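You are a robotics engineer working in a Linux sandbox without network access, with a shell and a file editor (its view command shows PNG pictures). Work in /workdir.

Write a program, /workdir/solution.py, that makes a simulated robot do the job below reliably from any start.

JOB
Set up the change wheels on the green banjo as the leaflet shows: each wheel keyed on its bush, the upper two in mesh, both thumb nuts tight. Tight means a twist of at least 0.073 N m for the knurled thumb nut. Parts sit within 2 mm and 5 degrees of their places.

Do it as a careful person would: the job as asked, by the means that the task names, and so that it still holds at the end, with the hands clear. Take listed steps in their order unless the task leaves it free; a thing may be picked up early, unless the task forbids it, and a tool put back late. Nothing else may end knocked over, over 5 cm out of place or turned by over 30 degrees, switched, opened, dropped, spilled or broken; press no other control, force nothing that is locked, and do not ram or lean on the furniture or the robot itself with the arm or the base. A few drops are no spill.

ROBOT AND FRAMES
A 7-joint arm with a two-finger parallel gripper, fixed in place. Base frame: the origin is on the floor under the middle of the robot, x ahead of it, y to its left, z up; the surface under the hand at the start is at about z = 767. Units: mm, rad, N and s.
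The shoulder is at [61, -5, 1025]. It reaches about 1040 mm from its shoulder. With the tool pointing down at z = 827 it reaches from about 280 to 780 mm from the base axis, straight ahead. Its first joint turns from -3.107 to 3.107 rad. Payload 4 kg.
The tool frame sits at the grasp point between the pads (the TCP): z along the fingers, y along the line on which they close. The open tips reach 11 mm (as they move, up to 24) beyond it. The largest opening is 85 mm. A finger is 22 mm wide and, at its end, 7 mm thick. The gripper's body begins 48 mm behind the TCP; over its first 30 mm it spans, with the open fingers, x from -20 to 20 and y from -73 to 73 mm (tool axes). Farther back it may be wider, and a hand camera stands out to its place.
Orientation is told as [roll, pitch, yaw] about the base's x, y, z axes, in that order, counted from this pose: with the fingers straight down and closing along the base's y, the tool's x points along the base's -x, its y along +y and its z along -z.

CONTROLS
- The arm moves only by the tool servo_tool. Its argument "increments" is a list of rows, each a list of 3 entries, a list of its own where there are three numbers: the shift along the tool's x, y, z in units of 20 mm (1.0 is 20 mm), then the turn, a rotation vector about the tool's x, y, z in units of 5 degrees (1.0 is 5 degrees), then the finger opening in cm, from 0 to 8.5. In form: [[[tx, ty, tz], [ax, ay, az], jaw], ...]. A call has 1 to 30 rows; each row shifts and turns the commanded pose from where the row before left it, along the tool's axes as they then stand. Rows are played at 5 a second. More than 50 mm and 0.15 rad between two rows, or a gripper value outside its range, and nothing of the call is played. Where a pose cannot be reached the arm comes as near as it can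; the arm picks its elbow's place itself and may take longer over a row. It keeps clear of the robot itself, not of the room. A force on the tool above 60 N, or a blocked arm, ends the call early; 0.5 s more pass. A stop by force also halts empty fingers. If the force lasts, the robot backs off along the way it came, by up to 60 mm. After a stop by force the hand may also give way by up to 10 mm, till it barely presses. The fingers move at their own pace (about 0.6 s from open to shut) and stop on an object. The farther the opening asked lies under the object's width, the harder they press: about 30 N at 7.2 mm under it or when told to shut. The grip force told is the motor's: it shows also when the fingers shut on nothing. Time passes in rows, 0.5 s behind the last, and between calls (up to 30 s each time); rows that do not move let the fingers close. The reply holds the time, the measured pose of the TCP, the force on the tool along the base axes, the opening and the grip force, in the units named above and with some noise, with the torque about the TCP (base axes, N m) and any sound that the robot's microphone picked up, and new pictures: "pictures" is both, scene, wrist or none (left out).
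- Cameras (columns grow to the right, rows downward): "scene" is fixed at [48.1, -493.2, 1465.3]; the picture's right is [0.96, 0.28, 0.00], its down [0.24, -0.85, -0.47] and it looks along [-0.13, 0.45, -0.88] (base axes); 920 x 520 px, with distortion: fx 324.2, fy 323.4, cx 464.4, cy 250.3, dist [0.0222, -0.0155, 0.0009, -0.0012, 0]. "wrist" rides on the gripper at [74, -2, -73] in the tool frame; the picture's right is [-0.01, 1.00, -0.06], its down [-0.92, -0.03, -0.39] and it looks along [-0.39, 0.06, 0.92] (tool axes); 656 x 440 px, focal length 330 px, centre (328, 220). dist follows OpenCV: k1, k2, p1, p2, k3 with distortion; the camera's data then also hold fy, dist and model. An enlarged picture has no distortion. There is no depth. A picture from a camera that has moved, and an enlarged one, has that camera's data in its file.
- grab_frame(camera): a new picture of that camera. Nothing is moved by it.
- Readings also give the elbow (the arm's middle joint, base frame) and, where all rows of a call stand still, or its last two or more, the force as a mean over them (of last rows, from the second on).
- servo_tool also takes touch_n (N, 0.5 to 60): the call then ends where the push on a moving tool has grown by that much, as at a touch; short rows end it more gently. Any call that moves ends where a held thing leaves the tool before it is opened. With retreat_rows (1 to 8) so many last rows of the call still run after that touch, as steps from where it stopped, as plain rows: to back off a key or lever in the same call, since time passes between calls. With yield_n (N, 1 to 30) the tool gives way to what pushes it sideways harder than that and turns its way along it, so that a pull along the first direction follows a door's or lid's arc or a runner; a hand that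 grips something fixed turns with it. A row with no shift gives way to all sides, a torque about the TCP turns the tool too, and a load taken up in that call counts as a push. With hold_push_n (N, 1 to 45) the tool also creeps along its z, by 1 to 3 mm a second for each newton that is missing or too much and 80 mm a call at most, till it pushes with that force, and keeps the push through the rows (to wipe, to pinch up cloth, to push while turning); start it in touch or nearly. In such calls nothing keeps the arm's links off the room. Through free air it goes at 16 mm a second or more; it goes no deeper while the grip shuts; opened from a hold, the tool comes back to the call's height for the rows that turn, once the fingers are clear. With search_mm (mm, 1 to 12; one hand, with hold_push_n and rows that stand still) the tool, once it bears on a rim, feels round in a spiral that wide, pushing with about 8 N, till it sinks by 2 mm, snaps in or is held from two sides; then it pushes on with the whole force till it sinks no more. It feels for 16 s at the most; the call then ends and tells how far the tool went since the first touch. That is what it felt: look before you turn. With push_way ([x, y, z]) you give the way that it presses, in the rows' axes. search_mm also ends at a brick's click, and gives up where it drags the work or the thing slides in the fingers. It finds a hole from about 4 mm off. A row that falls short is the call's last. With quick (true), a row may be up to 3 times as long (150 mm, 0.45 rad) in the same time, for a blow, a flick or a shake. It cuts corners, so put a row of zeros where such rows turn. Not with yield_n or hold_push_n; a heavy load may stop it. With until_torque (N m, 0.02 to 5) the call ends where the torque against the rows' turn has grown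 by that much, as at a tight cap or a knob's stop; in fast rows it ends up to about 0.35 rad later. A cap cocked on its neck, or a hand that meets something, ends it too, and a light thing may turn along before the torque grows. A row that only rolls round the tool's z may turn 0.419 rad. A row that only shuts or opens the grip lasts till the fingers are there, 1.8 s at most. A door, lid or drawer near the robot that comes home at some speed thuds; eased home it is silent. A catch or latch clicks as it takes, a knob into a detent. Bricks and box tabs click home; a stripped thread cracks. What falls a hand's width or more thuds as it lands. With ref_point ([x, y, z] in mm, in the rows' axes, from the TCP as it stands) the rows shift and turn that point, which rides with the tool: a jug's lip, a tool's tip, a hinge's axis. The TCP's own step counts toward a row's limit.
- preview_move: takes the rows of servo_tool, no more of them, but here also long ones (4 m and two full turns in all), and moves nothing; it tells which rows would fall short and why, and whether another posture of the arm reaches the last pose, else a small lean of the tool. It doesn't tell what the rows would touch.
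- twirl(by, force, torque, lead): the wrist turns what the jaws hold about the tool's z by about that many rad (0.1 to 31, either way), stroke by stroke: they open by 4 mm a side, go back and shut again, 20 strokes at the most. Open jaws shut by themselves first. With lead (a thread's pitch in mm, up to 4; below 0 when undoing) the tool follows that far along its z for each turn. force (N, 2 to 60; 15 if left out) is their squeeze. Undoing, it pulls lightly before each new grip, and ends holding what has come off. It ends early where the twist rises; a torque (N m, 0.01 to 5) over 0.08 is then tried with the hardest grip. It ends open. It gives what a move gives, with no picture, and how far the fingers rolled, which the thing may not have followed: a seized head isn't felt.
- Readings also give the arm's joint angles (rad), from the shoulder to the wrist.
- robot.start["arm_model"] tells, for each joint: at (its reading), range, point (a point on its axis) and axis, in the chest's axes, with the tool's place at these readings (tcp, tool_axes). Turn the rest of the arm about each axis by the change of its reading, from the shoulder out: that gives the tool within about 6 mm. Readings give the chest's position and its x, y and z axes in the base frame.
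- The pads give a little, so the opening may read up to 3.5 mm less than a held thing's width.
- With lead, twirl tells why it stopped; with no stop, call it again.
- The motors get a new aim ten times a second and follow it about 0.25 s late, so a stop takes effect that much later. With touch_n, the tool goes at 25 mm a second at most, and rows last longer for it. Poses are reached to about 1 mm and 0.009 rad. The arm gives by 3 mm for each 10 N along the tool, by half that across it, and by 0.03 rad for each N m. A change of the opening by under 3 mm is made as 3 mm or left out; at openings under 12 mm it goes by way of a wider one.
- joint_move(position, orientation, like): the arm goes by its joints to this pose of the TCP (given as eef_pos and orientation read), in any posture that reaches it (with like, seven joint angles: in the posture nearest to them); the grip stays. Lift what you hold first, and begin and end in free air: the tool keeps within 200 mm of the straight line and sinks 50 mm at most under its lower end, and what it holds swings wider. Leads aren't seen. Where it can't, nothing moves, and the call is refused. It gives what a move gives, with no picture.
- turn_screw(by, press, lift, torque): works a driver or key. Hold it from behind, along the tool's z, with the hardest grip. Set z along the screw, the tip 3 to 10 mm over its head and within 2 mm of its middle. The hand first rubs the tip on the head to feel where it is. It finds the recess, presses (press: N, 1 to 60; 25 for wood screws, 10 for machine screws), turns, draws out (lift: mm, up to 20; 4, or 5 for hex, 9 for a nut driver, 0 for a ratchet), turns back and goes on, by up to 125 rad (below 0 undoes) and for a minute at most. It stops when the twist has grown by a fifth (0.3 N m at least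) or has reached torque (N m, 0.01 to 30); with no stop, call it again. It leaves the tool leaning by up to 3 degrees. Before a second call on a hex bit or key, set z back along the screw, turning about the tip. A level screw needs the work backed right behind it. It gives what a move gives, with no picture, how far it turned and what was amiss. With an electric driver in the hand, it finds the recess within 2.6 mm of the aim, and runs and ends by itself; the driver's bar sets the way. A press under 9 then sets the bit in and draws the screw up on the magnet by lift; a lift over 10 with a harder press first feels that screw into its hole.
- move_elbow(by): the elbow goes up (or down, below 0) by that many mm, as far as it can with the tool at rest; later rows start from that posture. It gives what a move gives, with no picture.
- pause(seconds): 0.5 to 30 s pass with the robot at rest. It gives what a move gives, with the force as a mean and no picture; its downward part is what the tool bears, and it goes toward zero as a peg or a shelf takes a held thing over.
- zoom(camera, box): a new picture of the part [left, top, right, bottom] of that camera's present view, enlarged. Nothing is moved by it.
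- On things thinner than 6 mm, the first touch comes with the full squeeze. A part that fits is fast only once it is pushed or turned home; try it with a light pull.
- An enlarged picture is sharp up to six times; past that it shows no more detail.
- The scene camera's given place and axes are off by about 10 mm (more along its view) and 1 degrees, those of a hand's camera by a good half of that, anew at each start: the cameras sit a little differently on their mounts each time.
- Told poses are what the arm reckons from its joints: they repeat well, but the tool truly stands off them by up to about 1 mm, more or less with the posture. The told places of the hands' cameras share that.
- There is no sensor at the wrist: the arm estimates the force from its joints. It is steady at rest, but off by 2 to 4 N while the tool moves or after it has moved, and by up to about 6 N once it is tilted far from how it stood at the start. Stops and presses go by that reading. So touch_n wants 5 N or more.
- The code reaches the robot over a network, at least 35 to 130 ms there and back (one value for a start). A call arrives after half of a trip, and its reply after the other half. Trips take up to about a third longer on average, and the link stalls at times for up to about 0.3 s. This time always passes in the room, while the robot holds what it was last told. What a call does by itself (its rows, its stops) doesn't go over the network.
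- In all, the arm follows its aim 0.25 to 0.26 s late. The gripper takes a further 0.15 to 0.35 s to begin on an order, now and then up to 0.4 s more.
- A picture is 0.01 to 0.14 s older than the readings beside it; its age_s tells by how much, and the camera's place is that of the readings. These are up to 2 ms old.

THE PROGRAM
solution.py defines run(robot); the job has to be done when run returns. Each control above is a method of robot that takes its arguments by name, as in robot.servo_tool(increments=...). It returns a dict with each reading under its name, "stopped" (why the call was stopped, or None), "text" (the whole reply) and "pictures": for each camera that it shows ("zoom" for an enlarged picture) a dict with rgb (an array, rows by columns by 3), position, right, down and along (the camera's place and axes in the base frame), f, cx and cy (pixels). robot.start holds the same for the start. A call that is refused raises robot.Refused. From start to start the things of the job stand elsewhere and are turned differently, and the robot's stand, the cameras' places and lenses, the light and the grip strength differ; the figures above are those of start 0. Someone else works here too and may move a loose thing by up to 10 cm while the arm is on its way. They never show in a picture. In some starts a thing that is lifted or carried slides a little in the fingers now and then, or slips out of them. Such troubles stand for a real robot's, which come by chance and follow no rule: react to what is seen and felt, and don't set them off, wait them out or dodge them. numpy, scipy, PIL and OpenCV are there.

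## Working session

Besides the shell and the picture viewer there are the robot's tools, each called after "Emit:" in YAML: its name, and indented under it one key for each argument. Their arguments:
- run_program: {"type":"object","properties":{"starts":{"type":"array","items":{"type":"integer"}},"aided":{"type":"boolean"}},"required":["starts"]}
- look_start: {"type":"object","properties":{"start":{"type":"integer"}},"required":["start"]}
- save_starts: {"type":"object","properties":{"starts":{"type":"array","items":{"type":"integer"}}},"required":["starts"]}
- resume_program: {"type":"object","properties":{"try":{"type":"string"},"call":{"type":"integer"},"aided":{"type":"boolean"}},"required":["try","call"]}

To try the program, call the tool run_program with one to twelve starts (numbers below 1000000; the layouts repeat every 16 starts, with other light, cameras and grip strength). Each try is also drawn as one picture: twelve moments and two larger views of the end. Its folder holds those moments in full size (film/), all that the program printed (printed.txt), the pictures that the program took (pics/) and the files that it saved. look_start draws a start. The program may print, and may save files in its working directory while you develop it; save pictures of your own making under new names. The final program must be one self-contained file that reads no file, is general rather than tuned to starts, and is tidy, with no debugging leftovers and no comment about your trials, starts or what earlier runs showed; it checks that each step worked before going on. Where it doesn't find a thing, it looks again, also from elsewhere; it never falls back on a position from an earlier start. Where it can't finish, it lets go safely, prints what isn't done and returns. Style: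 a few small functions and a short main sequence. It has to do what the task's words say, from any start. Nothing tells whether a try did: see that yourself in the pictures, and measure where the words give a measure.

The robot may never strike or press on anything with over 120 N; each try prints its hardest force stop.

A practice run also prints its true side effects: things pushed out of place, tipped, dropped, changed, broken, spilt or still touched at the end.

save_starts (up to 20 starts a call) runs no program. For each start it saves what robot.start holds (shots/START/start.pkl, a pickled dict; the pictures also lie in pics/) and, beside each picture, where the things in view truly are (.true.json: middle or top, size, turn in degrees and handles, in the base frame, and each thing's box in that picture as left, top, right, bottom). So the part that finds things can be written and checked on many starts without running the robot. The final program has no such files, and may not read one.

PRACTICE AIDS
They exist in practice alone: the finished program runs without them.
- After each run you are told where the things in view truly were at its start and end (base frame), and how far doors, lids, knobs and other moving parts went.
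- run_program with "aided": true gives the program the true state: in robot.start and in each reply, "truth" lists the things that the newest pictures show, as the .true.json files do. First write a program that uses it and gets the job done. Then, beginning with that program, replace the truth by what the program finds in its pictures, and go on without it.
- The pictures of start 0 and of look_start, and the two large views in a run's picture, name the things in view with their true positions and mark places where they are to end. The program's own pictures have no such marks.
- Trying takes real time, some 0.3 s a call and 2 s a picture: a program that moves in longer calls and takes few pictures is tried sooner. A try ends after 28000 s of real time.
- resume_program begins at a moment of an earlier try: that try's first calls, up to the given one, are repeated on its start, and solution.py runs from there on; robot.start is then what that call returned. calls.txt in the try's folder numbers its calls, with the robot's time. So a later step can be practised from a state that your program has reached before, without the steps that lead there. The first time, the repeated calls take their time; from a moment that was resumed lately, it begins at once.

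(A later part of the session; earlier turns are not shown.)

```bash
cd /workdir && ls && wc -l src/* && cat src/a_base.py src/b_view.py src/c_shapes.py
```

```text
build.py
cal0.py
collect.py
data.py
dev.py
devhead.py
dims.py
dims2.py
ed.py
kin.py
last.py
lib0.py
mont.py
my
pics
runs
shots
solution.py
src
start0
t1.py
t10.py
t11.py
t12.py
t2.py
t3.py
t4.py
t5.py
t6.py
t7.py
t8.py
t9.py
truth.py
x1.py
x2.py
x3.py
x4.py
x5.py
zs.py
  111 src/a_base.py
  120 src/b_view.py
  228 src/c_shapes.py
  137 src/d_find.py
  148 src/e_hand.py
  179 src/f_bench.py
  180 src/g_handle.py
  120 src/h_steps.py
   23 src/i_main.py
 1246 total
"""Set up the change wheels on the banjo as the leaflet shows.

Lengths are in mm and angles in rad. Poses are 4 x 4 matrices in the base frame. The sizes of
the parts are nominal ones; the kit's true scale is measured on the banjo.
"""
import itertools
from contextlib import suppress
from dataclasses import dataclass, replace
from functools import cached_property

import cv2
import numpy as np
from scipy import ndimage
from scipy.optimize import least_squares
from scipy.spatial import KDTree
from scipy.spatial.transform import Rotation

TAU = 2 * np.pi
UP = np.array([0.0, 0.0, 1.0])
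FINGERS_DOWN = np.diag([-1.0, 1.0, -1.0])
SHOULDER = np.array([60.0, 0.0, 1025.0])


class Setback(Exception):
    """A step has not worked."""


# ---------------------------------------------------------------- geometry

def turn(vector):
    return Rotation.from_rotvec(vector).as_matrix()


def turn_vector(axes):
    return Rotation.from_matrix(axes).as_rotvec()


def pose(position, axes=np.eye(3)):
    return np.block([[axes, np.reshape(position, (3, 1))], [np.zeros(3), 1.0]])


def apply(frame, points):
    return np.asarray(points) @ frame[:3, :3].T + frame[:3, 3]


def shifted(frame, shift):
    return pose(frame[:3, 3] + shift, frame[:3, :3])


def offset(a, b):
    """The distance and the angle between two poses."""
    step = np.linalg.inv(a) @ b
    return np.linalg.norm(step[:3, 3]), np.linalg.norm(turn_vector(step[:3, :3]))


def unit(vectors):
    return vectors / (np.linalg.norm(vectors, axis=-1, keepdims=True) + 1e-9)


def heading(angle):
    return np.stack([np.cos(angle), np.sin(angle), np.zeros_like(angle)], axis=-1)


def angle_of(vector):
    return np.arctan2(vector[1], vector[0])


def wrap(angle, period=TAU):
    return (angle + period / 2) % period - period / 2


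def bearing(point):
    return angle_of(point - SHOULDER)


def apart(a, b):
    """The level distance between points."""
    return np.linalg.norm((a - b)[..., :2], axis=-1)


def polar(angle, radius, height):
    return SHOULDER * [1, 1, 0] + radius * heading(angle) + height * UP


def grid(xs, ys, zs):
    return np.stack(np.meshgrid(xs, ys, zs), axis=-1).reshape(-1, 3).astype(float)


def tool_axes(yaw, lean=0.0):
    """Fingers down and the camera looking along yaw; a positive lean raises the camera."""
    return Rotation.from_euler("ZY", [yaw, lean]).as_matrix() @ FINGERS_DOWN


def tool_yaw(tool):
    return angle_of(tool[:3, 1]) - TAU / 4


def tip_reach(opening):
    """How far the fingertips stand out beyond the TCP."""
    return np.interp(opening, [0, 20, 35, 50, 65, 75, 85], [24, 24.2, 23.3, 21, 17.6, 14.5, 10.8])


def finger_boxes(opening):
    """Opposite corners of the boxes that hold one finger, in the tool's frame."""
    gap, tip = opening / 2, tip_reach(opening)
    return np.array([[[-11, gap, tip - 38], [11, gap + 7.5, tip]],
                     [[-9, gap + 6, tip - 38], [9, gap + 12, tip - 4]],
                     [[-9, gap + 6, tip - 38], [9, gap + 16, tip - 12]],
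                     [[-20, 0.9 * gap, -48], [20, gap + 32, tip - 36]]])


# ---------------------------------------------------------------- pictures

def told_camera(picture):
    return pose(picture["position"], np.stack([picture[k] for k in ("right", "down", "along")], 1))


class View:
    """A picture of the hand camera, with the tool's pose and opening at that moment."""

    def __init__(self, picture, hand):
        self.rgb, self.f = picture["rgb"], picture["f"]
        self.middle = np.array([picture["cx"], picture["cy"]]) - 0.5
        self.hand, self.tool, self.opening = hand, hand.tool, hand.width
        self.fields = {}

    @property
    def camera(self):
        return self.tool @ self.hand.mount

    @property
    def eye(self):
        return self.camera[:3, 3]

    @property
    def lens(self):
        """The matrix that takes a line of sight to its pixel times its depth."""
        return np.c_[self.f * np.eye(3, 2), [*self.middle, 1]] @ self.camera[:3, :3].T

    def pixel(self, points):
        scaled = (points - self.eye) @ self.lens.T
        return scaled[..., :2] / np.maximum(scaled[..., 2:], 1.0)

    def ray(self, pixels):
        """Directions in the camera's axes."""
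        return np.c_[(pixels - self.middle) / self.f, np.ones(len(pixels))]

    def px_per_mm(self, point):
        return self.f / max((point - self.eye) @ self.camera[:3, 2], 1.0)

    @cached_property
    def clear(self):
        """1 where the picture shows the scene, 0 on the fingers and at the border."""
        mask = np.pad(np.ones(np.subtract(self.rgb.shape[:2], 4), np.float32), 2)
        for box, side in itertools.product(finger_boxes(self.opening), (1, -1)):
            corners = self.pixel(apply(self.tool, grid(*(box.T + [-1, 1])) * [1, side, 1]))
            cv2.fillConvexPoly(mask, cv2.convexHull(corners.astype(np.int32)), 0)
        return mask

    def sample(self, image, points):
        """The image's values at an M x N array of points."""
        return cv2.remap(image, self.pixel(points).astype(np.float32), None, cv2.INTER_LINEAR)

    def shows(self, points):
        return self.sample(self.clear, np.reshape(points, (1, -1, 3)))[0] > 0.99

    def plan_view(self, image, corner, size, cell):
        """The image as laid onto the level plane through corner, with rows along y."""
        steps = np.stack([[cell, 0, 0], [0, cell, 0], corner - self.eye], 1)
        return cv2.warpPerspective(image, self.lens @ steps, size,
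                                   flags=cv2.INTER_LINEAR | cv2.WARP_INVERSE_MAP)

    def edge_field(self, blur):
        """Cosine and sine of twice the edge direction (of length 1 on a clear edge), and the mask."""
        blur = 2 ** (round(2 * np.log2(max(blur, 0.7))) / 2)
        if blur not in self.fields:
            image = cv2.GaussianBlur(np.sqrt(self.rgb.astype(np.float32) + 10), (0, 0), blur)
            slope = cv2.Scharr(image, -1, 1, 0) + 1j * cv2.Scharr(image, -1, 0, 1)
            power = (abs(slope) ** 2).sum(2)
            floor = 3 * np.median(power) + (4 / blur) ** 2
            around = cv2.GaussianBlur(power, (0, 0), 2 * blur)
            field = (slope ** 2).sum(2) / (0.7 * power + 0.5 * around + floor) * self.clear
            self.fields[blur] = np.dstack([field.real, field.imag, self.clear]).astype(np.float32)
        return self.fields[blur]


def match_features(views):
    """Pairs of rays to the same detail: the two tool poses and the two directions."""
    sift = cv2.SIFT_create(1000, contrastThreshold=0.015, enable_precise_upscale=True)
    found = [sift.detectAndCompute(view.rgb, None) for view in views]
    seen = [(view, view.ray(cv2.KeyPoint_convert(spots)), looks)
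            for view, (spots, looks) in zip(views, found) if len(spots) > 2]
    pairs = []
    for (a, rays_a, looks_a), (b, rays_b, looks_b) in itertools.combinations(seen, 2):
        if 30 < np.linalg.norm(a.eye - b.eye) < 260:
            pairs += [(a.tool, b.tool, rays_a[best.queryIdx], rays_b[best.trainIdx])
                      for best, second in cv2.BFMatcher().knnMatch(looks_a, looks_b, k=2)
                      if best.distance < 0.7 * second.distance]
    pairs = [pair for pair in pairs if np.linalg.norm(pair[2] - pair[3]) > 0.02]
    if len(pairs) < 30:
        raise Setback("the pictures show too little detail")
    return [np.array(column) for column in zip(*pairs)]


def triangulate(pairs, mount):
    """Where each pair of rays meets, and by how many mrad it misses."""
    first, second = pairs[0] @ mount, pairs[1] @ mount
    a = np.einsum("nij,nj->ni", first[:, :3, :3], pairs[2])
    b = np.einsum("nij,nj->ni", second[:, :3, :3], pairs[3])
    across, base = np.cross(a, b), second[:, :3, 3] - first[:, :3, 3]
    depth = (np.cross(base, b) * across).sum(1) / (across ** 2).sum(1)
    miss = 1000 * (base * unit(across)).sum(1) / depth
    return first[:, :3, 3] + a * depth[:, None], np.where((depth > 80) & (depth < 900), miss, 999)


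def calibrate(hand, views):
    """Correct the camera's place on the hand; return the points that the views share."""
    def mount(error):
        return hand.told_mount @ pose(error[:3], turn(error[3:] / 500))

    def misses(error):
        return np.r_[triangulate(pairs, mount(error))[1], 0.15 * error]

    pairs, error = match_features(views), np.zeros(6)
    for spread in (20.0, 6.0, 2.0):
        error = least_squares(misses, error, bounds=(-25, 25), loss="cauchy", f_scale=spread).x
    hand.mount = mount(error)
    points, miss = triangulate(pairs, hand.mount)
    return points[abs(miss) < 4]


# ---------------------------------------------------------------- models of the parts

NO_EDGES = np.zeros((0, 6))


@dataclass(frozen=True, eq=False)
class Shape:
    """A part about its own z axis, with z = 0 on its lower face and x through its key."""
    name: str
    drums: tuple        # the solid, as cylinders: radius, foot, top
    bore: float
    edges: np.ndarray   # N x 6: points on its sharp edges, and the edges' directions
    marks: np.ndarray   # the same for those edges that tell how it is turned
    teeth: int = 0

    @property
    def radius(self):
        return max(drum[0] for drum in self.drums)

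    @property
    def height(self):
        return self.drums[-1][2]


def circle(radius, z, x=0.0):
    angles = np.linspace(0, TAU, int(16 + 3 * radius), endpoint=False)
    return np.c_[radius * heading(angles) + [x, 0, z], heading(angles + TAU / 4)]


def lines(corners, count=4):
    shares = (np.arange(count)[:, None] + 1) / (count + 1)
    return np.vstack([np.c_[a + shares * (b - a), np.tile(unit(b - a), (count, 1))]
                      for a, b in itertools.pairwise(np.array(corners, float))])


def notch(start, end, z, count):
    """Three sides of a tooth, key or keyway; start and end are each a radius and a half width."""
    return lines([[x, side * y, z] for side in (1, -1) for x, y in (start, end)[::side]], count)


def wheel_shape(teeth):
    pitch = 0.75 * teeth
    tooth = notch((pitch + 0.4, 0.93), (pitch + 1.5, 0.42), 10, 1).reshape(-1, 3)
    rim = [(tooth @ turn(UP * k * TAU / teeth)).reshape(-1, 6) for k in range(teeth)]
    paint = [circle(pitch - 2.15, 10), circle(8.8, 10), circle(8.2, 10)]
    return Shape(f"{teeth} tooth wheel", ((pitch + 1.5, 0, 10),), 8.2, np.vstack(paint),
                 np.vstack(rim + [notch((8.3, 1.9), (10.5, 1.9), 10, 8)]), teeth)


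BUSH = Shape(
    "bush", ((11.45, 0, 2.5), (8, 2.5, 23.5)), 5.2,
    np.vstack([circle(5.2, 23.1), circle(5.6, 23.5), circle(7.6, 23.5), circle(8, 23.1),
               circle(8, 2.55), circle(11.1, 2.5), circle(11.5, 2.1), circle(11.5, 0.3),
               circle(5.2, 0.4)]),
    np.vstack([notch((8, 1.2), (9.7, 1.2), 22, 5), notch((8, 1.5), (10, 1.5), 21.7, 5)]
              + [lines([[x, y, 3], [x, y, 22]], 5)
                 for x, y in ((9.7, -1.5), (10, -1.2), (10, 1.2), (9.7, 1.5))]))
KNURL = [lines(11.9 * heading(k * TAU / 18) + [[0, 0, 6], [0, 0, 16]], 3) for k in range(18)]
NUT = Shape(
    "thumb nut", ((11, 0, 3), (8, 3, 6), (11.9, 6.3, 16)), 4.2,
    np.vstack([circle(11.73, 16), circle(4.3, 15.7), circle(4.66, 16), circle(11.8, 6.8),
               circle(11, 2.9), circle(10.8, 0.1), circle(5.2, 0), circle(4.25, 1), *KNURL]),
    NO_EDGES)
STUD = Shape(
    "stud", ((11, -3, 0), (5, 0, 24), (3.9, 24, 35.5)), 0.0,
    np.vstack([circle(10.8, 0), circle(3.05, 35.5)]), NO_EDGES)
WHEELS = {teeth: wheel_shape(teeth) for teeth in (20, 24, 27, 30, 33, 36)}
STUD_SPACING = 45.6
BANJO = Shape(
    "banjo", STUD.drums, 0.0,
    np.vstack([STUD.edges, STUD.edges + [STUD_SPACING, 0, 0, 0, 0, 0]]),
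    np.vstack([circle(13.3, -3, -48), lines([[12, -4.4, -3], [33, -4.4, -3]], 10),
               lines([[12, 4.4, -3], [33, 4.4, -3]], 10)]))
COLLAR_HEIGHT = 20.5
BOARD_HEIGHT = 12.0
SURE = 0.5  # the score from which a fit is believed


@dataclass(frozen=True, eq=False)
class Part:
    """A shape at a pose; score is about the share of its outline that the pictures bear out."""
    shape: Shape
    scale: float
    frame: np.ndarray
    score: float = 0.0

    @property
    def foot(self):
        return self.frame[:3, 3]

    @property
    def axis(self):
        return self.frame[:3, 2]

    @property
    def centre(self):
        return self.on_axis(self.shape.height / 2)

    @property
    def key(self):
        return angle_of(self.frame[:3, 0])

    @property
    def tilt(self):
        return np.arccos(np.clip(self.axis[2], -1, 1))

    @property
    def lowest(self):
        return min(self.on_axis(z)[2] - self.scale * radius * np.sin(self.tilt)
                   for radius, *ends in self.shape.drums for z in ends)

    def on_axis(self, z):
        return self.foot + self.scale * z * self.axis

    def moved(self, shift=(0, 0, 0), rotation=(0, 0, 0), about=None):
        about, rotation = self.centre if about is None else about, turn(rotation)
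        return replace(self, frame=pose(about + shift - rotation @ about, rotation) @ self.frame)

    def carried(self, motion):
        return replace(self, frame=motion @ self.frame)

    def place(self, points):
        return apply(self.frame, self.scale * points)


def outline(part, view, marks=True, stride=1):
    """The part's edges and contours that the view can see, in the part's own frame."""
    shape = part.shape
    eye = apply(np.linalg.inv(part.frame), view.eye) / part.scale
    edges = [shape.edges] + [shape.marks] * marks
    for radius, foot, top in shape.drums:
        if len(shape.edges) and not shape.teeth and np.hypot(*eye[:2]) > 2 * radius:
            for side in (1, -1):
                at = radius * heading(angle_of(eye) + side * np.arccos(radius / np.hypot(*eye[:2])))
                count = int((top - foot) * np.hypot(*unit(eye)[:2])) + 1
                edges.append(lines([at + foot * UP, at + top * UP], count))
    edges = np.vstack(edges)[::stride]
    sight = edges[:, :3] + np.arange(1.2, 30, 0.8)[:, None, None] * unit(eye - edges[:, :3])
    out, z = np.hypot(sight[..., 0], sight[..., 1]), sight[..., 2]
    hidden = np.any([(out > shape.bore + 0.3) & (out < radius - 0.1) & (z > foot) & (z < top)
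                     for radius, foot, top in shape.drums], axis=(0, 1))
    return edges if hidden.all() else edges[~hidden]


def project(part, view, edges):
    """Pixels of the edge points, and the edges' normals in the picture."""
    pixels = view.pixel(part.place(edges[:, :3]))
    along = unit(view.pixel(part.place(edges[:, :3] + 0.1 * edges[:, 3:])) - pixels)
    return pixels, along[:, ::-1] * [1, -1]


def agreement(part, views, shifts, slack, marks=True):
    """For each shift of the part: how well edges in the views follow its outline."""
    total, count, wanted = np.zeros(len(shifts)), np.zeros(len(shifts)), 1
    for view in views:
        edges = outline(part, view, marks, 1 + int(3 * slack))
        normal = project(part, view, edges)[1] @ [1, 1j]
        sight = np.float32(view.lens @ (part.place(edges[:, :3]) - view.eye).T)
        x, y, depth = sight[:, None] + np.float32(view.lens @ shifts.T)[..., None]
        field = view.edge_field(slack * view.px_per_mm(part.centre))
        found = cv2.remap(field, x / depth, y / depth, cv2.INTER_LINEAR)
        total += found[..., 0] @ (normal ** 2).real + found[..., 1] @ (normal ** 2).imag
        count += found[..., 2].sum(1)
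        wanted += len(edges)
    return total / np.maximum(count, 0.6 * wanted)


def best_of(parts):
    return max(parts, key=lambda part: part.score)


def search(guesses, views, slack, shifts=np.zeros((1, 3)), marks=True):
    """The guess and shift that suit the views best."""
    def best_shift(part):
        scores = agreement(part, views, shifts, slack, marks)
        return replace(part.moved(shifts[scores.argmax()]), score=scores.max())
    return best_of(map(best_shift, guesses))


def nearest_edges(part, view, reach, marks):
    """For each outline point in sight, the clearest edge within reach along its normal."""
    edges = outline(part, view, marks)
    pixels, normals = project(part, view, edges)
    reach = max(reach * view.px_per_mm(part.centre), 2.0)
    steps = np.arange(-reach - 3, reach + 3, 0.2)
    probes = (pixels[:, None] + steps[:, None] * normals[:, None]).astype(np.float32)
    image = cv2.GaussianBlur(view.rgb.astype(np.float32), (0, 0), 1.0)
    profiles = cv2.remap(image, probes, None, cv2.INTER_LINEAR, borderMode=cv2.BORDER_REPLICATE)
    slopes = np.linalg.norm(ndimage.gaussian_filter1d(profiles, 3, axis=1, order=1), axis=2)
    peaks = slopes * (slopes == ndimage.maximum_filter1d(slopes, 3, axis=1))
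    peaks *= np.exp(-(steps / reach) ** 2)
    weights = np.minimum(peaks.max(1), 1) * view.shows(part.place(edges[:, :3]))
    found = pixels + steps[peaks.argmax(1), None] * normals
    return edges[:, :3], found, normals * weights[:, None] / view.px_per_mm(part.centre)


def refine(part, views, tilts=False, scales=False, marks=True, reaches=(1.2, 0.7, 0.4, 0.25)):
    """Fit the part's pose, and if asked its tilt and scale, to the edges near its outline."""
    free = np.array([1, 1, 1, tilts, tilts, marks, scales])

    def varied(change):
        change = change * free
        rotation = np.r_[change[3:5], 0] + change[5] * part.axis
        if tilts:
            rotation = part.frame[:3, :3] @ change[3:6]
        return replace(part.moved(change[:3], rotation / 20), scale=part.scale + change[6] / 100)

    def misses(change):
        trial = varied(change)
        return np.concatenate([0.05 * change] + [
            ((view.pixel(trial.place(points)) - found) * normals).sum(1)
            for view, (points, found, normals) in zip(views, seen)])

    for reach in reaches:
        seen = [nearest_edges(part, view, reach, marks) for view in views]
        part = varied(least_squares(misses, np.zeros(7), loss="cauchy", f_scale=reach / 4).x)
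    return search([part], views, 0.15, marks=marks)


def turned_copies(part, count):
    return [part.moved(rotation=part.axis * k * TAU / count) for k in range(count)]


def square(reach, step, heights=(0,)):
    side = np.arange(-reach, reach + step / 2, step)
    return grid(side, side, heights)
```

```bash
cd /workdir && cat src/d_find.py
```

```text
# ---------------------------------------------------------------- finding things

def texture(view):
    """Fine detail at even contrast; the fourth channel tells where it is valid."""
    light = np.log(view.rgb.astype(np.float32) + 12)
    detail = cv2.GaussianBlur(light, (0, 0), 0.8) - cv2.GaussianBlur(light, (0, 0), 2.2)
    contrast = np.sqrt(cv2.GaussianBlur((detail ** 2).sum(2), (0, 0), 2.5) + 0.03 ** 2)
    return np.dstack([detail / contrast[..., None], view.clear]) * view.clear[..., None]


def disc(size):
    return cv2.getStructuringElement(cv2.MORPH_ELLIPSE, (size, size))


class Relief:
    """Heights above the bench, from the level at which overlapping views agree best."""
    CELL = 1.25

    def __init__(self, views, table):
        eyes = np.array([view.eye[:2] for view in views])
        self.views, self.table = views, table
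        self.corner = np.r_[eyes.min(0) - 170, table]
        size = tuple(int(n) for n in (np.ptp(eyes, axis=0) + 340) / self.CELL)
        textures = [texture(view) for view in views]
        self.heights, best = np.zeros(size[::-1], np.float32), np.zeros(size[::-1])
        for height in np.arange(0, 64, 1.5):
            match = self.match(textures, size, height)
            merit = (match > 0.3) * (match - 0.003 * height)
            self.heights[merit > best] = height
            best = np.maximum(best, merit)
        gaps, nearest = ndimage.distance_transform_edt(best == 0, return_indices=True)
        filled = cv2.medianBlur(self.heights[tuple(nearest)] * (gaps < 15), 3)
        self.heights = cv2.dilate(cv2.erode(filled, disc(9)), disc(5))

    def match(self, textures, size, height):
        total, squares = np.zeros((2, *size[::-1], 4), np.float32)
        for view, image in zip(self.views, textures):
            laid = view.plan_view(image, self.corner + height * UP, size, self.CELL)
            cv2.accumulate(laid, total)
            cv2.accumulateSquare(laid, squares)
        colours = np.float32([1, 1, 1, 0])
        count, own = total[..., 3], squares @ colours
        shared = (total ** 2 @ colours - own) / np.maximum(count * (count - 1), 4)
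        own = cv2.GaussianBlur(own / np.maximum(count, 1), (0, 0), 1.6)
        return cv2.GaussianBlur(shared, (0, 0), 1.6) / (own + 0.08)

    def tops(self):
        """Points on whatever stands above the bench."""
        rows, columns = np.nonzero(self.heights > 4)
        return self.corner + np.c_[self.CELL * columns, self.CELL * rows, self.heights[rows, columns]]

    def forget(self, part):
        rows, columns = np.indices(self.heights.shape)
        away = apart(self.CELL * np.dstack([columns, rows]), (part.centre - self.corner)[:2])
        under = away < part.shape.radius + 6
        self.heights[under] = np.minimum(self.heights[under], part.lowest - self.table)

    def views_of(self, point):
        views = sorted(self.views, key=lambda view: np.linalg.norm(view.eye - point))
        return [view for view in views if view.shows(point + square(12, 24)).all()][:4]

    def candidates(self, guesses):
        """Where parts that lie like the guesses may be, the likeliest first."""
        found, views = [], {}
        for guess in guesses:
            top = 2 * guess.centre[2] - guess.lowest - self.table
            level = (abs(self.heights - top + 2) < 4).astype(np.float32)
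            across = int(1.6 * guess.shape.radius / self.CELL)
            rows, columns = np.nonzero(cv2.blur(level, (across, across)) > 0.15)
            cells = np.c_[columns, rows, 0 * rows][(rows + columns) % 2 == 0]
            places = self.corner * [1, 1, 0] + self.CELL * cells
            tiles = 40 * np.round(places / 40)
            for tile in np.unique(tiles, axis=0):
                if tuple(tile) not in views:
                    views[tuple(tile)] = self.views_of(tile + (self.table + 20) * UP)
                shifts = places[(tiles == tile).all(1)] - tile
                found.append(search([guess.moved(tile)], views[tuple(tile)], 0.8, shifts, False))
        kept = []
        for part in sorted(found, key=lambda part: -part.score)[:300]:
            if all(np.linalg.norm(part.centre - other.centre) > 18 for other in kept):
                kept.append(part)
        return kept


def tilted(shape, scale, tilt, count):
    """Parts about the origin that lean by this much, in so many directions."""
    parts = [Part(shape, scale, pose([0, 0, 0], turn(tilt * heading(k * TAU / count))))
             for k in range(count)]
    return [part.moved(-part.centre) for part in parts]


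def resting_poses(shape, scale, table):
    """The usual ways for a part to lie: on the bench, a board, the banjo or a wheel."""
    def lying(tilt, count, levels):
        return [part.moved((table + scale * level - part.lowest) * UP)
                for part in tilted(shape, scale, tilt, count) for level in levels]

    levels = (0, BOARD_HEIGHT, COLLAR_HEIGHT - 3, BOARD_HEIGHT + 10, COLLAR_HEIGHT + 23)
    if shape.teeth:
        return lying(0, 1, levels) + lying(0.33, 10, levels[:3]) + lying(0.7, 14, levels[:1])
    on_side = lying(1.74 if shape is BUSH else TAU / 4, 20, levels[:3])
    return lying(0, 1, levels) + lying(TAU / 2, 1, levels) + on_side


def find_key(part, views):
    """Turn a located bush or wheel till its key, or its teeth and keyway, suit the views."""
    def support(copy):
        return search([copy], views, 0.15).score * len(outline(copy, views[0])) ** 0.3

    if part.shape.marks is NO_EDGES:
        return part
    marks_only = replace(part, shape=replace(part.shape, edges=NO_EDGES))
    copies = turned_copies(marks_only, 15 * (part.shape.teeth or 20))
    return replace(max(copies, key=support), shape=part.shape)


def polish(guesses, views, shifts, tilts, slack=0.5, tries=4):
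    """The best fit that grows out of the guesses and shifts, leaving the key aside."""
    rough = sorted((search([guess], views, slack, shifts, False) for guess in guesses),
                   key=lambda part: -part.score)
    fits = [refine(part, views, marks=False, reaches=(1.2, 0.7)) for part in rough[:tries]]
    return best_of(refine(part, views, tilts, marks=False, reaches=(2 * slack, 0.7, 0.4, 0.25))
                   for part in fits)


def with_key(part, views):
    return refine(find_key(part, views), views, np.sin(part.tilt) > 0.03, reaches=(0.4, 0.25))


def recognise(shape, scale, place, views):
    """The pose of a part near the place, whichever way it lies."""
    guesses = [part.moved(place) for tilt in np.radians(range(0, 91 if shape.teeth else 181, 10))
               for part in tilted(shape, scale, tilt, int(36 * np.sin(tilt)) + 1)]
    shifts = square(10, 1.25, (-8, -4, 0, 4, 8))
    return with_key(polish(guesses, views, shifts, True, 0.7, 12), views)
```

```bash
cd /workdir && cat src/e_hand.py src/f_bench.py
```

```text
# ---------------------------------------------------------------- the hand

LONGEST = 725  # from the shoulder to the wrist


def wrist_spin(tool):
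    """The tool's yaw against the arm; the last joint's stop lies where this wraps."""
    return (tool_yaw(tool) - bearing(tool[:3, 3])) % TAU


def stretch(tool):
    """The distance from the shoulder to the wrist."""
    return np.linalg.norm(apply(tool, [0, 0, -309]) - SHOULDER)


def within_reach(tool):
    return 340 < stretch(tool) < LONGEST - 5 and 0.4 < wrist_spin(tool) < TAU - 0.4


def drawn_in(tool):
    """The pose, moved toward the base as far as the arm's length demands."""
    for _ in range(3):
        tool = shifted(tool, min(LONGEST - stretch(tool), 0) * heading(bearing(tool[:3, 3])))
    return tool


def path(start, end, pace=45.0):
    """Poses from start to end, round the base and clear of the last joint's stop."""
    def coordinates(tool):
        place, lean = tool[:3, 3], turn_vector(tool_axes(tool_yaw(tool)).T @ tool[:3, :3])
        return np.r_[bearing(place), apart(place, SHOULDER), place[2], wrist_spin(tool), lean]

    count = 1
    while True:
        way = [drawn_in(pose(polar(*c[:3]), tool_axes(c[0] + c[3]) @ turn(c[4:])))
               for c in np.linspace(coordinates(start), coordinates(end), count + 1)]
        longest = np.max([np.divide(offset(a, b), (pace, 0.14)) for a, b in itertools.pairwise(way)])
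        if longest <= 1:
            return way[1:] if offset(start, way[0])[0] < 1 else way
        count = int(count * longest) + 1


def room(tool, opening, points):
    """The gap between the hand, taken as a few boxes, and the points; below 0 if they meet."""
    body = [[[-38, 0, -300], [38, 73, -48]], [[-62, 0, -160], [98, 45, -68]]]
    boxes = np.vstack([finger_boxes(opening), body])
    local = apply(np.linalg.inv(tool), points)
    local[:, 1] = abs(local[:, 1])
    outside = local - np.clip(local, boxes[:, :1], boxes[:, 1:])
    gaps = np.r_[np.linalg.norm(outside, axis=2).min(0), [100] * 3]
    return np.sort(gaps)[:3].mean() - 0.05 * (gaps == 0).sum()


class Hand:
    """The arm with its gripper and camera."""

    def __init__(self, robot):
        self.robot, self.jaw, self.held = robot, 85.0, None
        self.read(robot.start)
        self.aim = self.tool
        self.lens = robot.start["pictures"]["wrist"]
        self.mount = self.told_mount = np.linalg.inv(self.tool) @ told_camera(self.lens)

    def read(self, reply):
        axes = Rotation.from_euler("xyz", reply["orientation"]).as_matrix() @ FINGERS_DOWN
        self.tool, self.width = pose(reply["eef_pos"], axes), reply["width"]
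        self.joints = reply["joint angles"]
        self.reply = reply  #D
        if not any(w in (reply["stopped"] or "row's line") for w in ("row's line", "rose to the")) or "short by" in reply["text"]: log("   !", brief(reply))  #D
        return "out of reach" if "out of reach" in reply["text"] else reply["stopped"]

    def unwind(self, place):
        """Take the plain posture, with the elbow up and the wrist unturned."""
        facing = bearing(place)
        self.read(self.robot.joint_move(position=place.tolist(), orientation=[0, 0, facing + 0.5],
                                        like=[facing, 0.4, 0, 1.6, 0, 1.1, -2.6]))
        self.aim = pose(place, tool_axes(facing + 0.5))

    def play(self, poses, **options):
        """Go through the poses; return why the robot stopped on the way, if it did."""
        for first in range(0, len(poses), 30):
            way = [self.aim, *poses[first:first + 30]]
            steps = [np.linalg.inv(a) @ b for a, b in itertools.pairwise(way)]
            rows = [[(step[:3, 3] / 20).tolist(),
                     (np.degrees(turn_vector(step[:3, :3])) / 5).tolist(), self.jaw / 10]
                    for step in steps]
            stop = self.read(self.robot.servo_tool(increments=rows, **options))
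            self.aim = self.tool if stop else way[-1]
            if stop and "row's line" in stop:
                self.aim = min(path(way[0], way[-1], 0.1),
                               key=lambda tool: np.linalg.norm(tool - self.tool))
            if stop:
                return stop
        return None

    def move(self, *stations, rest=2):
        legs = [path(a, b) for a, b in itertools.pairwise([self.aim, *stations])]
        stop = self.play(sum(legs, []) + legs[-1][-1:] * rest)
        if stop:
            raise Setback(f"a move was stopped: {stop}")

    def arrive(self, *stations):
        """Move through free air, and raise the elbow if turns of the wrist have swung it out."""
        self.move(*stations, rest=3)
        if abs(self.joints[2]) > 0.4:
            self.read(self.robot.move_elbow(by=200))
        lag = np.linalg.inv(self.aim) @ self.tool
        self.aim = self.aim @ pose(lag[:3, 3] / 2, turn(turn_vector(lag[:3, :3]) / 2))

    def feel(self, target, pace=3.0, force=7.0):
        """Go slowly to the target; False if the tool touched something first."""
        return not self.play(path(self.aim, target, pace), touch_n=force)

    def grip(self, opening):
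        self.jaw = min(opening, 85.0)
        self.play([self.aim] * 2)

    def twirl(self, **options):
        """Turn what is between the fingers, rise off it and roll back; True if it went tight."""
        roll = self.joints[6]
        stop = self.read(self.robot.twirl(**options))
        log("twirl", options, self.tool[:3, 3] - self.aim[:3, 3], self.reply["fingers rolled"], stop)  #D
        self.aim, self.jaw, self.held = self.tool, self.width, None
        clear, back = shifted(self.aim, 20 * UP), roll - self.joints[6]
        self.play([clear] * 2 + [clear @ pose([0, 0, 0], turn(angle * UP))
                                 for angle in np.linspace(0, back, int(abs(back) / 0.14) + 2)])
        return "rose to the torque" in (stop or "")

    def look_from(self, place, yaw, lean=0.0, point=None, span=0.0):
        self.arrive(pose(place, tool_axes(yaw, lean)))
        return self.look(point, span)

    def look(self, point=None, span=0.0):
        """A picture; with a point, an enlarged one of that many mm around it."""
        if point is None:
            picture = self.robot.grab_frame(camera="wrist")["pictures"]["wrist"]
        else:
            wide = View(self.lens, self)
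            size = np.array(wide.rgb.shape[1::-1])
            half = size / 2 * np.clip(span * wide.px_per_mm(point) / size[1], 1 / 6, 1)
            middle = np.clip(wide.pixel(point), half, size - half)
            box = np.r_[middle - half, middle + half].astype(int).tolist()
            picture = self.robot.zoom(camera="wrist", box=box)["pictures"]["zoom"]
        self.tool = told_camera(picture) @ np.linalg.inv(self.told_mount)
        record(picture, self)  #D
        return View(picture, self)


# ---------------------------------------------------------------- the bench

def nearer_end_first(hand, spins):
    return spins if wrist_spin(hand.aim) < TAU / 2 else spins[::-1]


def look_out(hand, facing, height):
    """Views from high up across the bench, to the left and to the right."""
    return [hand.look_from(polar(facing + step, 420, height), facing + step + spin, -0.3)
            for spin in nearer_end_first(hand, (0.6, TAU - 0.6)) for step in (-0.17, 0, 0.17)]


def look_around(hand, middle):
    """Views of a point from all sides, with the tool leaning to and fro."""
    yaws = bearing(middle) + nearer_end_first(hand, np.linspace(0.6, TAU - 0.6, 10))
    return [hand.look_from(middle + 135 * UP + 130 * lean * heading(yaw), yaw, lean)
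            for yaw, lean in zip(yaws, itertools.cycle((0.45, 0.1, -0.25)))]


def commonest_level(points):
    levels = points[:, 2]
    if len(levels) < 10:
        raise Setback("the bench is not in sight")
    counts, steps = np.histogram(levels, np.arange(levels.min(), levels.max() + 6, 3))
    return np.median(levels[abs(levels - steps[counts.argmax()] - 1.5) < 4])


def green_plate(views, level):
    """The middle and direction of the long green plate that the views show at this level."""
    corner, votes = np.array([-640.0, -700.0, level]), 0
    for view in views:
        red, green, blue = cv2.split(cv2.blur(view.rgb, (3, 3)) + np.float32(8))
        greenish = (green > 1.1 * red) & (green ** 2 > 1.1 * red * blue)
        votes += view.plan_view((greenish - np.float32(0.4)) * view.clear, corner, (700, 700), 2)
    near = cv2.circle(np.zeros((700, 700), np.uint8), (350, 350), 380, 1, -1)
    mask = cv2.morphologyEx(near * (votes > 0.7), cv2.MORPH_CLOSE, np.ones((5, 5)))
    cv2.imwrite(f"green{len(SHOTS)}.png", mask * 255)  #D
    plates = []
    for blob in cv2.findContours(mask, cv2.RETR_EXTERNAL, cv2.CHAIN_APPROX_SIMPLE)[0]:
        (x, y), (a, b), angle = cv2.minAreaRect(2 * blob)
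        if 130 < max(a, b) < 230 and 50 < min(a, b) < 110 and cv2.contourArea(2 * blob) > a * b / 2:
            plates.append((corner + [x, y, 0], np.radians(angle + 90 * (b > a))))
    if not plates:
        raise Setback("the banjo is not in sight")
    return min(plates, key=lambda plate: apart(plate[0], SHOULDER))


def face_banjo(hand, start):
    """Turn toward the banjo; return its rough middle and the views from high in front of it."""
    for facing in (bearing(start), 0.0, -0.7, 0.7):
        with suppress(Setback):
            for _ in range(3):
                views = look_out(hand, facing, start[2])
                points = calibrate(hand, views)
                level = commonest_level(points[abs(start[2] - points[:, 2] - 300) < 150])
                log("facing", facing, level, (hand.mount - hand.told_mount)[:3, 3])  #D
                middle = green_plate(views, level + 5)[0]
                if abs(bearing(middle) - facing) < 0.15:
                    return middle, views
                facing = bearing(middle)
    raise Setback("the banjo is nowhere in sight")


def fit_banjo(views, level):
    middle, direction = green_plate(views, level)
    guesses = [Part(BANJO, scale, pose(middle - 14 * heading(yaw), turn(yaw * UP)))
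               for scale in (0.93, 0.99, 1.05)
               for yaw in direction + np.add.outer([0, TAU / 2], [-0.06, 0, 0.06]).ravel()]
    banjo = search(guesses, views[::2], 0.7, square(12, 1.5, (-4, -1, 2, 5)))
    log("green", middle, direction, banjo.score, banjo.foot)  #D
    return refine(banjo, views, scales=True, reaches=(2, 1.2, 0.7, 0.4))


def leaflet_face(points, table):
    """Points spread over the leaning sheet on which most of the high details lie."""
    high = points[(points[:, 2] > table + 60) & (apart(points, SHOULDER) < 1000)]
    if len(high) < 20:
        return np.zeros((0, 3))
    a, b, c = high[np.random.default_rng(0).integers(len(high), size=(3, 300))]
    normals = unit(np.cross(b - a, c - a))
    near = (abs(high @ normals.T - (a * normals).sum(1)) < 3) & (abs(normals[:, 2]) > 0.1)
    on, normal = high[near[:, near.sum(0).argmax()]], normals[near.sum(0).argmax()]
    along = unit(np.cross(UP, normal))
    axes = np.stack([along, np.cross(normal, along), normal])
    low, top = np.percentile(on @ axes.T, [1, 99], axis=0)
    face = grid(np.arange(low[0] - 40, top[0] + 48, 8), np.arange(low[1] - 200, top[1] + 150, 8),
                [(low[2] + top[2]) / 2]) @ axes
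    log("leaflet", len(high), len(on), normal, top - low)  #D
    return face[face[:, 2] > table]


class Bench:
    """What is known of the workplace: the banjo, the leaflet and the lie of the loose things."""

    def __init__(self, hand, start):
        self.hand, self.fitted = hand, ([], [])
        self.middle, views = face_banjo(hand, start)
        self.table = self.middle[2] - BOARD_HEIGHT
        around, survey = look_around(hand, self.middle), self.sweep()
        points = calibrate(hand, views + around + survey)
        level = commonest_level(points[apart(points, self.middle) < 50])
        log("level", level, (hand.mount - hand.told_mount)[:3, 3])  #D
        self.measure(fit_banjo(around, level))
        self.leaflet = leaflet_face(points, self.table)
        self.relief = Relief(survey + around, self.table)

    def sweep(self):
        """Overlapping views of the bench on both sides of the banjo."""
        radius = apart(self.middle, SHOULDER)
        facings = bearing(self.middle) + np.linspace(-480, 440, 22) / (radius + 70)
        return [self.hand.look_from(polar(facing, radius + out, self.table + 170), facing + 1.4, 0.25)
                for facing, out in zip(facings, itertools.cycle((-70, 60, 120, 10)))]

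    def measure(self, banjo):
        """The kit's scale and the banjo's exact place, from pairs of enlarged views."""
        between = banjo.place(np.array([STUD_SPACING / 2, 0, 15]))
        spins = nearer_end_first(self.hand, np.linspace(0.8, TAU - 0.8, 4))
        pairs = [[self.hand.look_from(between + turn(yaw * UP) @ [35, side, 70], yaw, 0.3, between, 110)
                  for side in (-50, 50)] for yaw in bearing(between) + spins]
        fits = [refine(banjo, pair, scales=True) for pair in pairs]
        for fit in fits: log("pair %.4f %.2f" % (fit.scale, fit.score), fit.foot, np.degrees(fit.key))  #D
        self.scale = np.median([fit.scale for fit in fits])
        self.banjo = refine(replace(banjo, scale=self.scale), sum(pairs, []))
        self.table = self.banjo.foot[2] - COLLAR_HEIGHT * self.scale
        log("banjo %.4f %.4f %.2f" % (banjo.scale, self.scale, self.banjo.score), self.banjo.foot, self.table)  #D
        if self.banjo.score < 0.3:
            raise Setback("the studs are not in sight")

    def stud(self, index):
        along = index * STUD_SPACING * self.scale * heading(self.banjo.key)
        return replace(self.banjo.moved(along), shape=STUD)

    def lying_at(self, shape, place):
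        return resting_poses(shape, self.scale, np.r_[place[:2], self.table])

    def above(self, tool):
        """The pose at the height at which a held part clears everything but the leaflet."""
        return shifted(tool, (self.table + 108 - tool[2, 3]) * UP)

    def obstacles(self, part):
        """Points on the other things that the hand could meet when it is at the part."""
        rims = [other.place(circle(other.shape.radius, other.shape.height)[:, :3])
                for index in (0, 1) for other in [self.stud(index), *self.fitted[index]]]
        points = np.vstack([self.relief.tops()[::3], *rims])
        away, rise = apart(points, part.centre), points[:, 2] - part.lowest
        points = points[(away > part.shape.radius * self.scale + 4.5) & (rise > 3) & (rise > away / 4 - 15)]
        return np.vstack([points, self.leaflet[apart(self.leaflet, part.centre) < 300]])

    def travel(self, target):
        """Go up and across, to above the target."""
        stations = [self.above(self.hand.aim), self.above(target)]
        if min(room(tool, self.hand.jaw, self.leaflet) for tool in path(*stations)) < 20:
            stations[1:1] = [pose(polar(bearing(tool[:3, 3]), 500, tool[2, 3]), tool[:3, :3])
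                             for tool in stations]
        self.hand.arrive(*stations)

    def examine(self, shape, place):
        """Go and see how a part of this shape lies near the place."""
        yaw = bearing(place) + nearer_end_first(self.hand, (0.8, -0.8))[0]
        self.hand.jaw = 85
        self.travel(pose(place + 10 * heading(yaw), tool_axes(yaw)))
        view = self.hand.look(place, 2 * shape.radius + 30)
        part = locate(self.lying_at(shape, place), [view], 10)
        log("examine", shape.name, place, part.centre - place, "tilt", np.degrees(part.tilt), "score", part.score)  #D
        return part

    def find(self, shape):
        """A loose part of this shape; the bench is surveyed anew if none is where it was."""
        for tries in (3, 4, 6):
            guesses = [guess for guess in self.relief.candidates(self.lying_at(shape, np.zeros(3)))
                       if all(apart(guess.centre, self.stud(index).foot) > 8 for index in (0, 1))]
            for guess in guesses[:tries]:
                part = self.examine(shape, guess.centre)
                if part.score > SURE:
                    return part
            self.relief = Relief(self.sweep(), self.table)
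        raise Setback(f"no loose {shape.name} is in sight")
```

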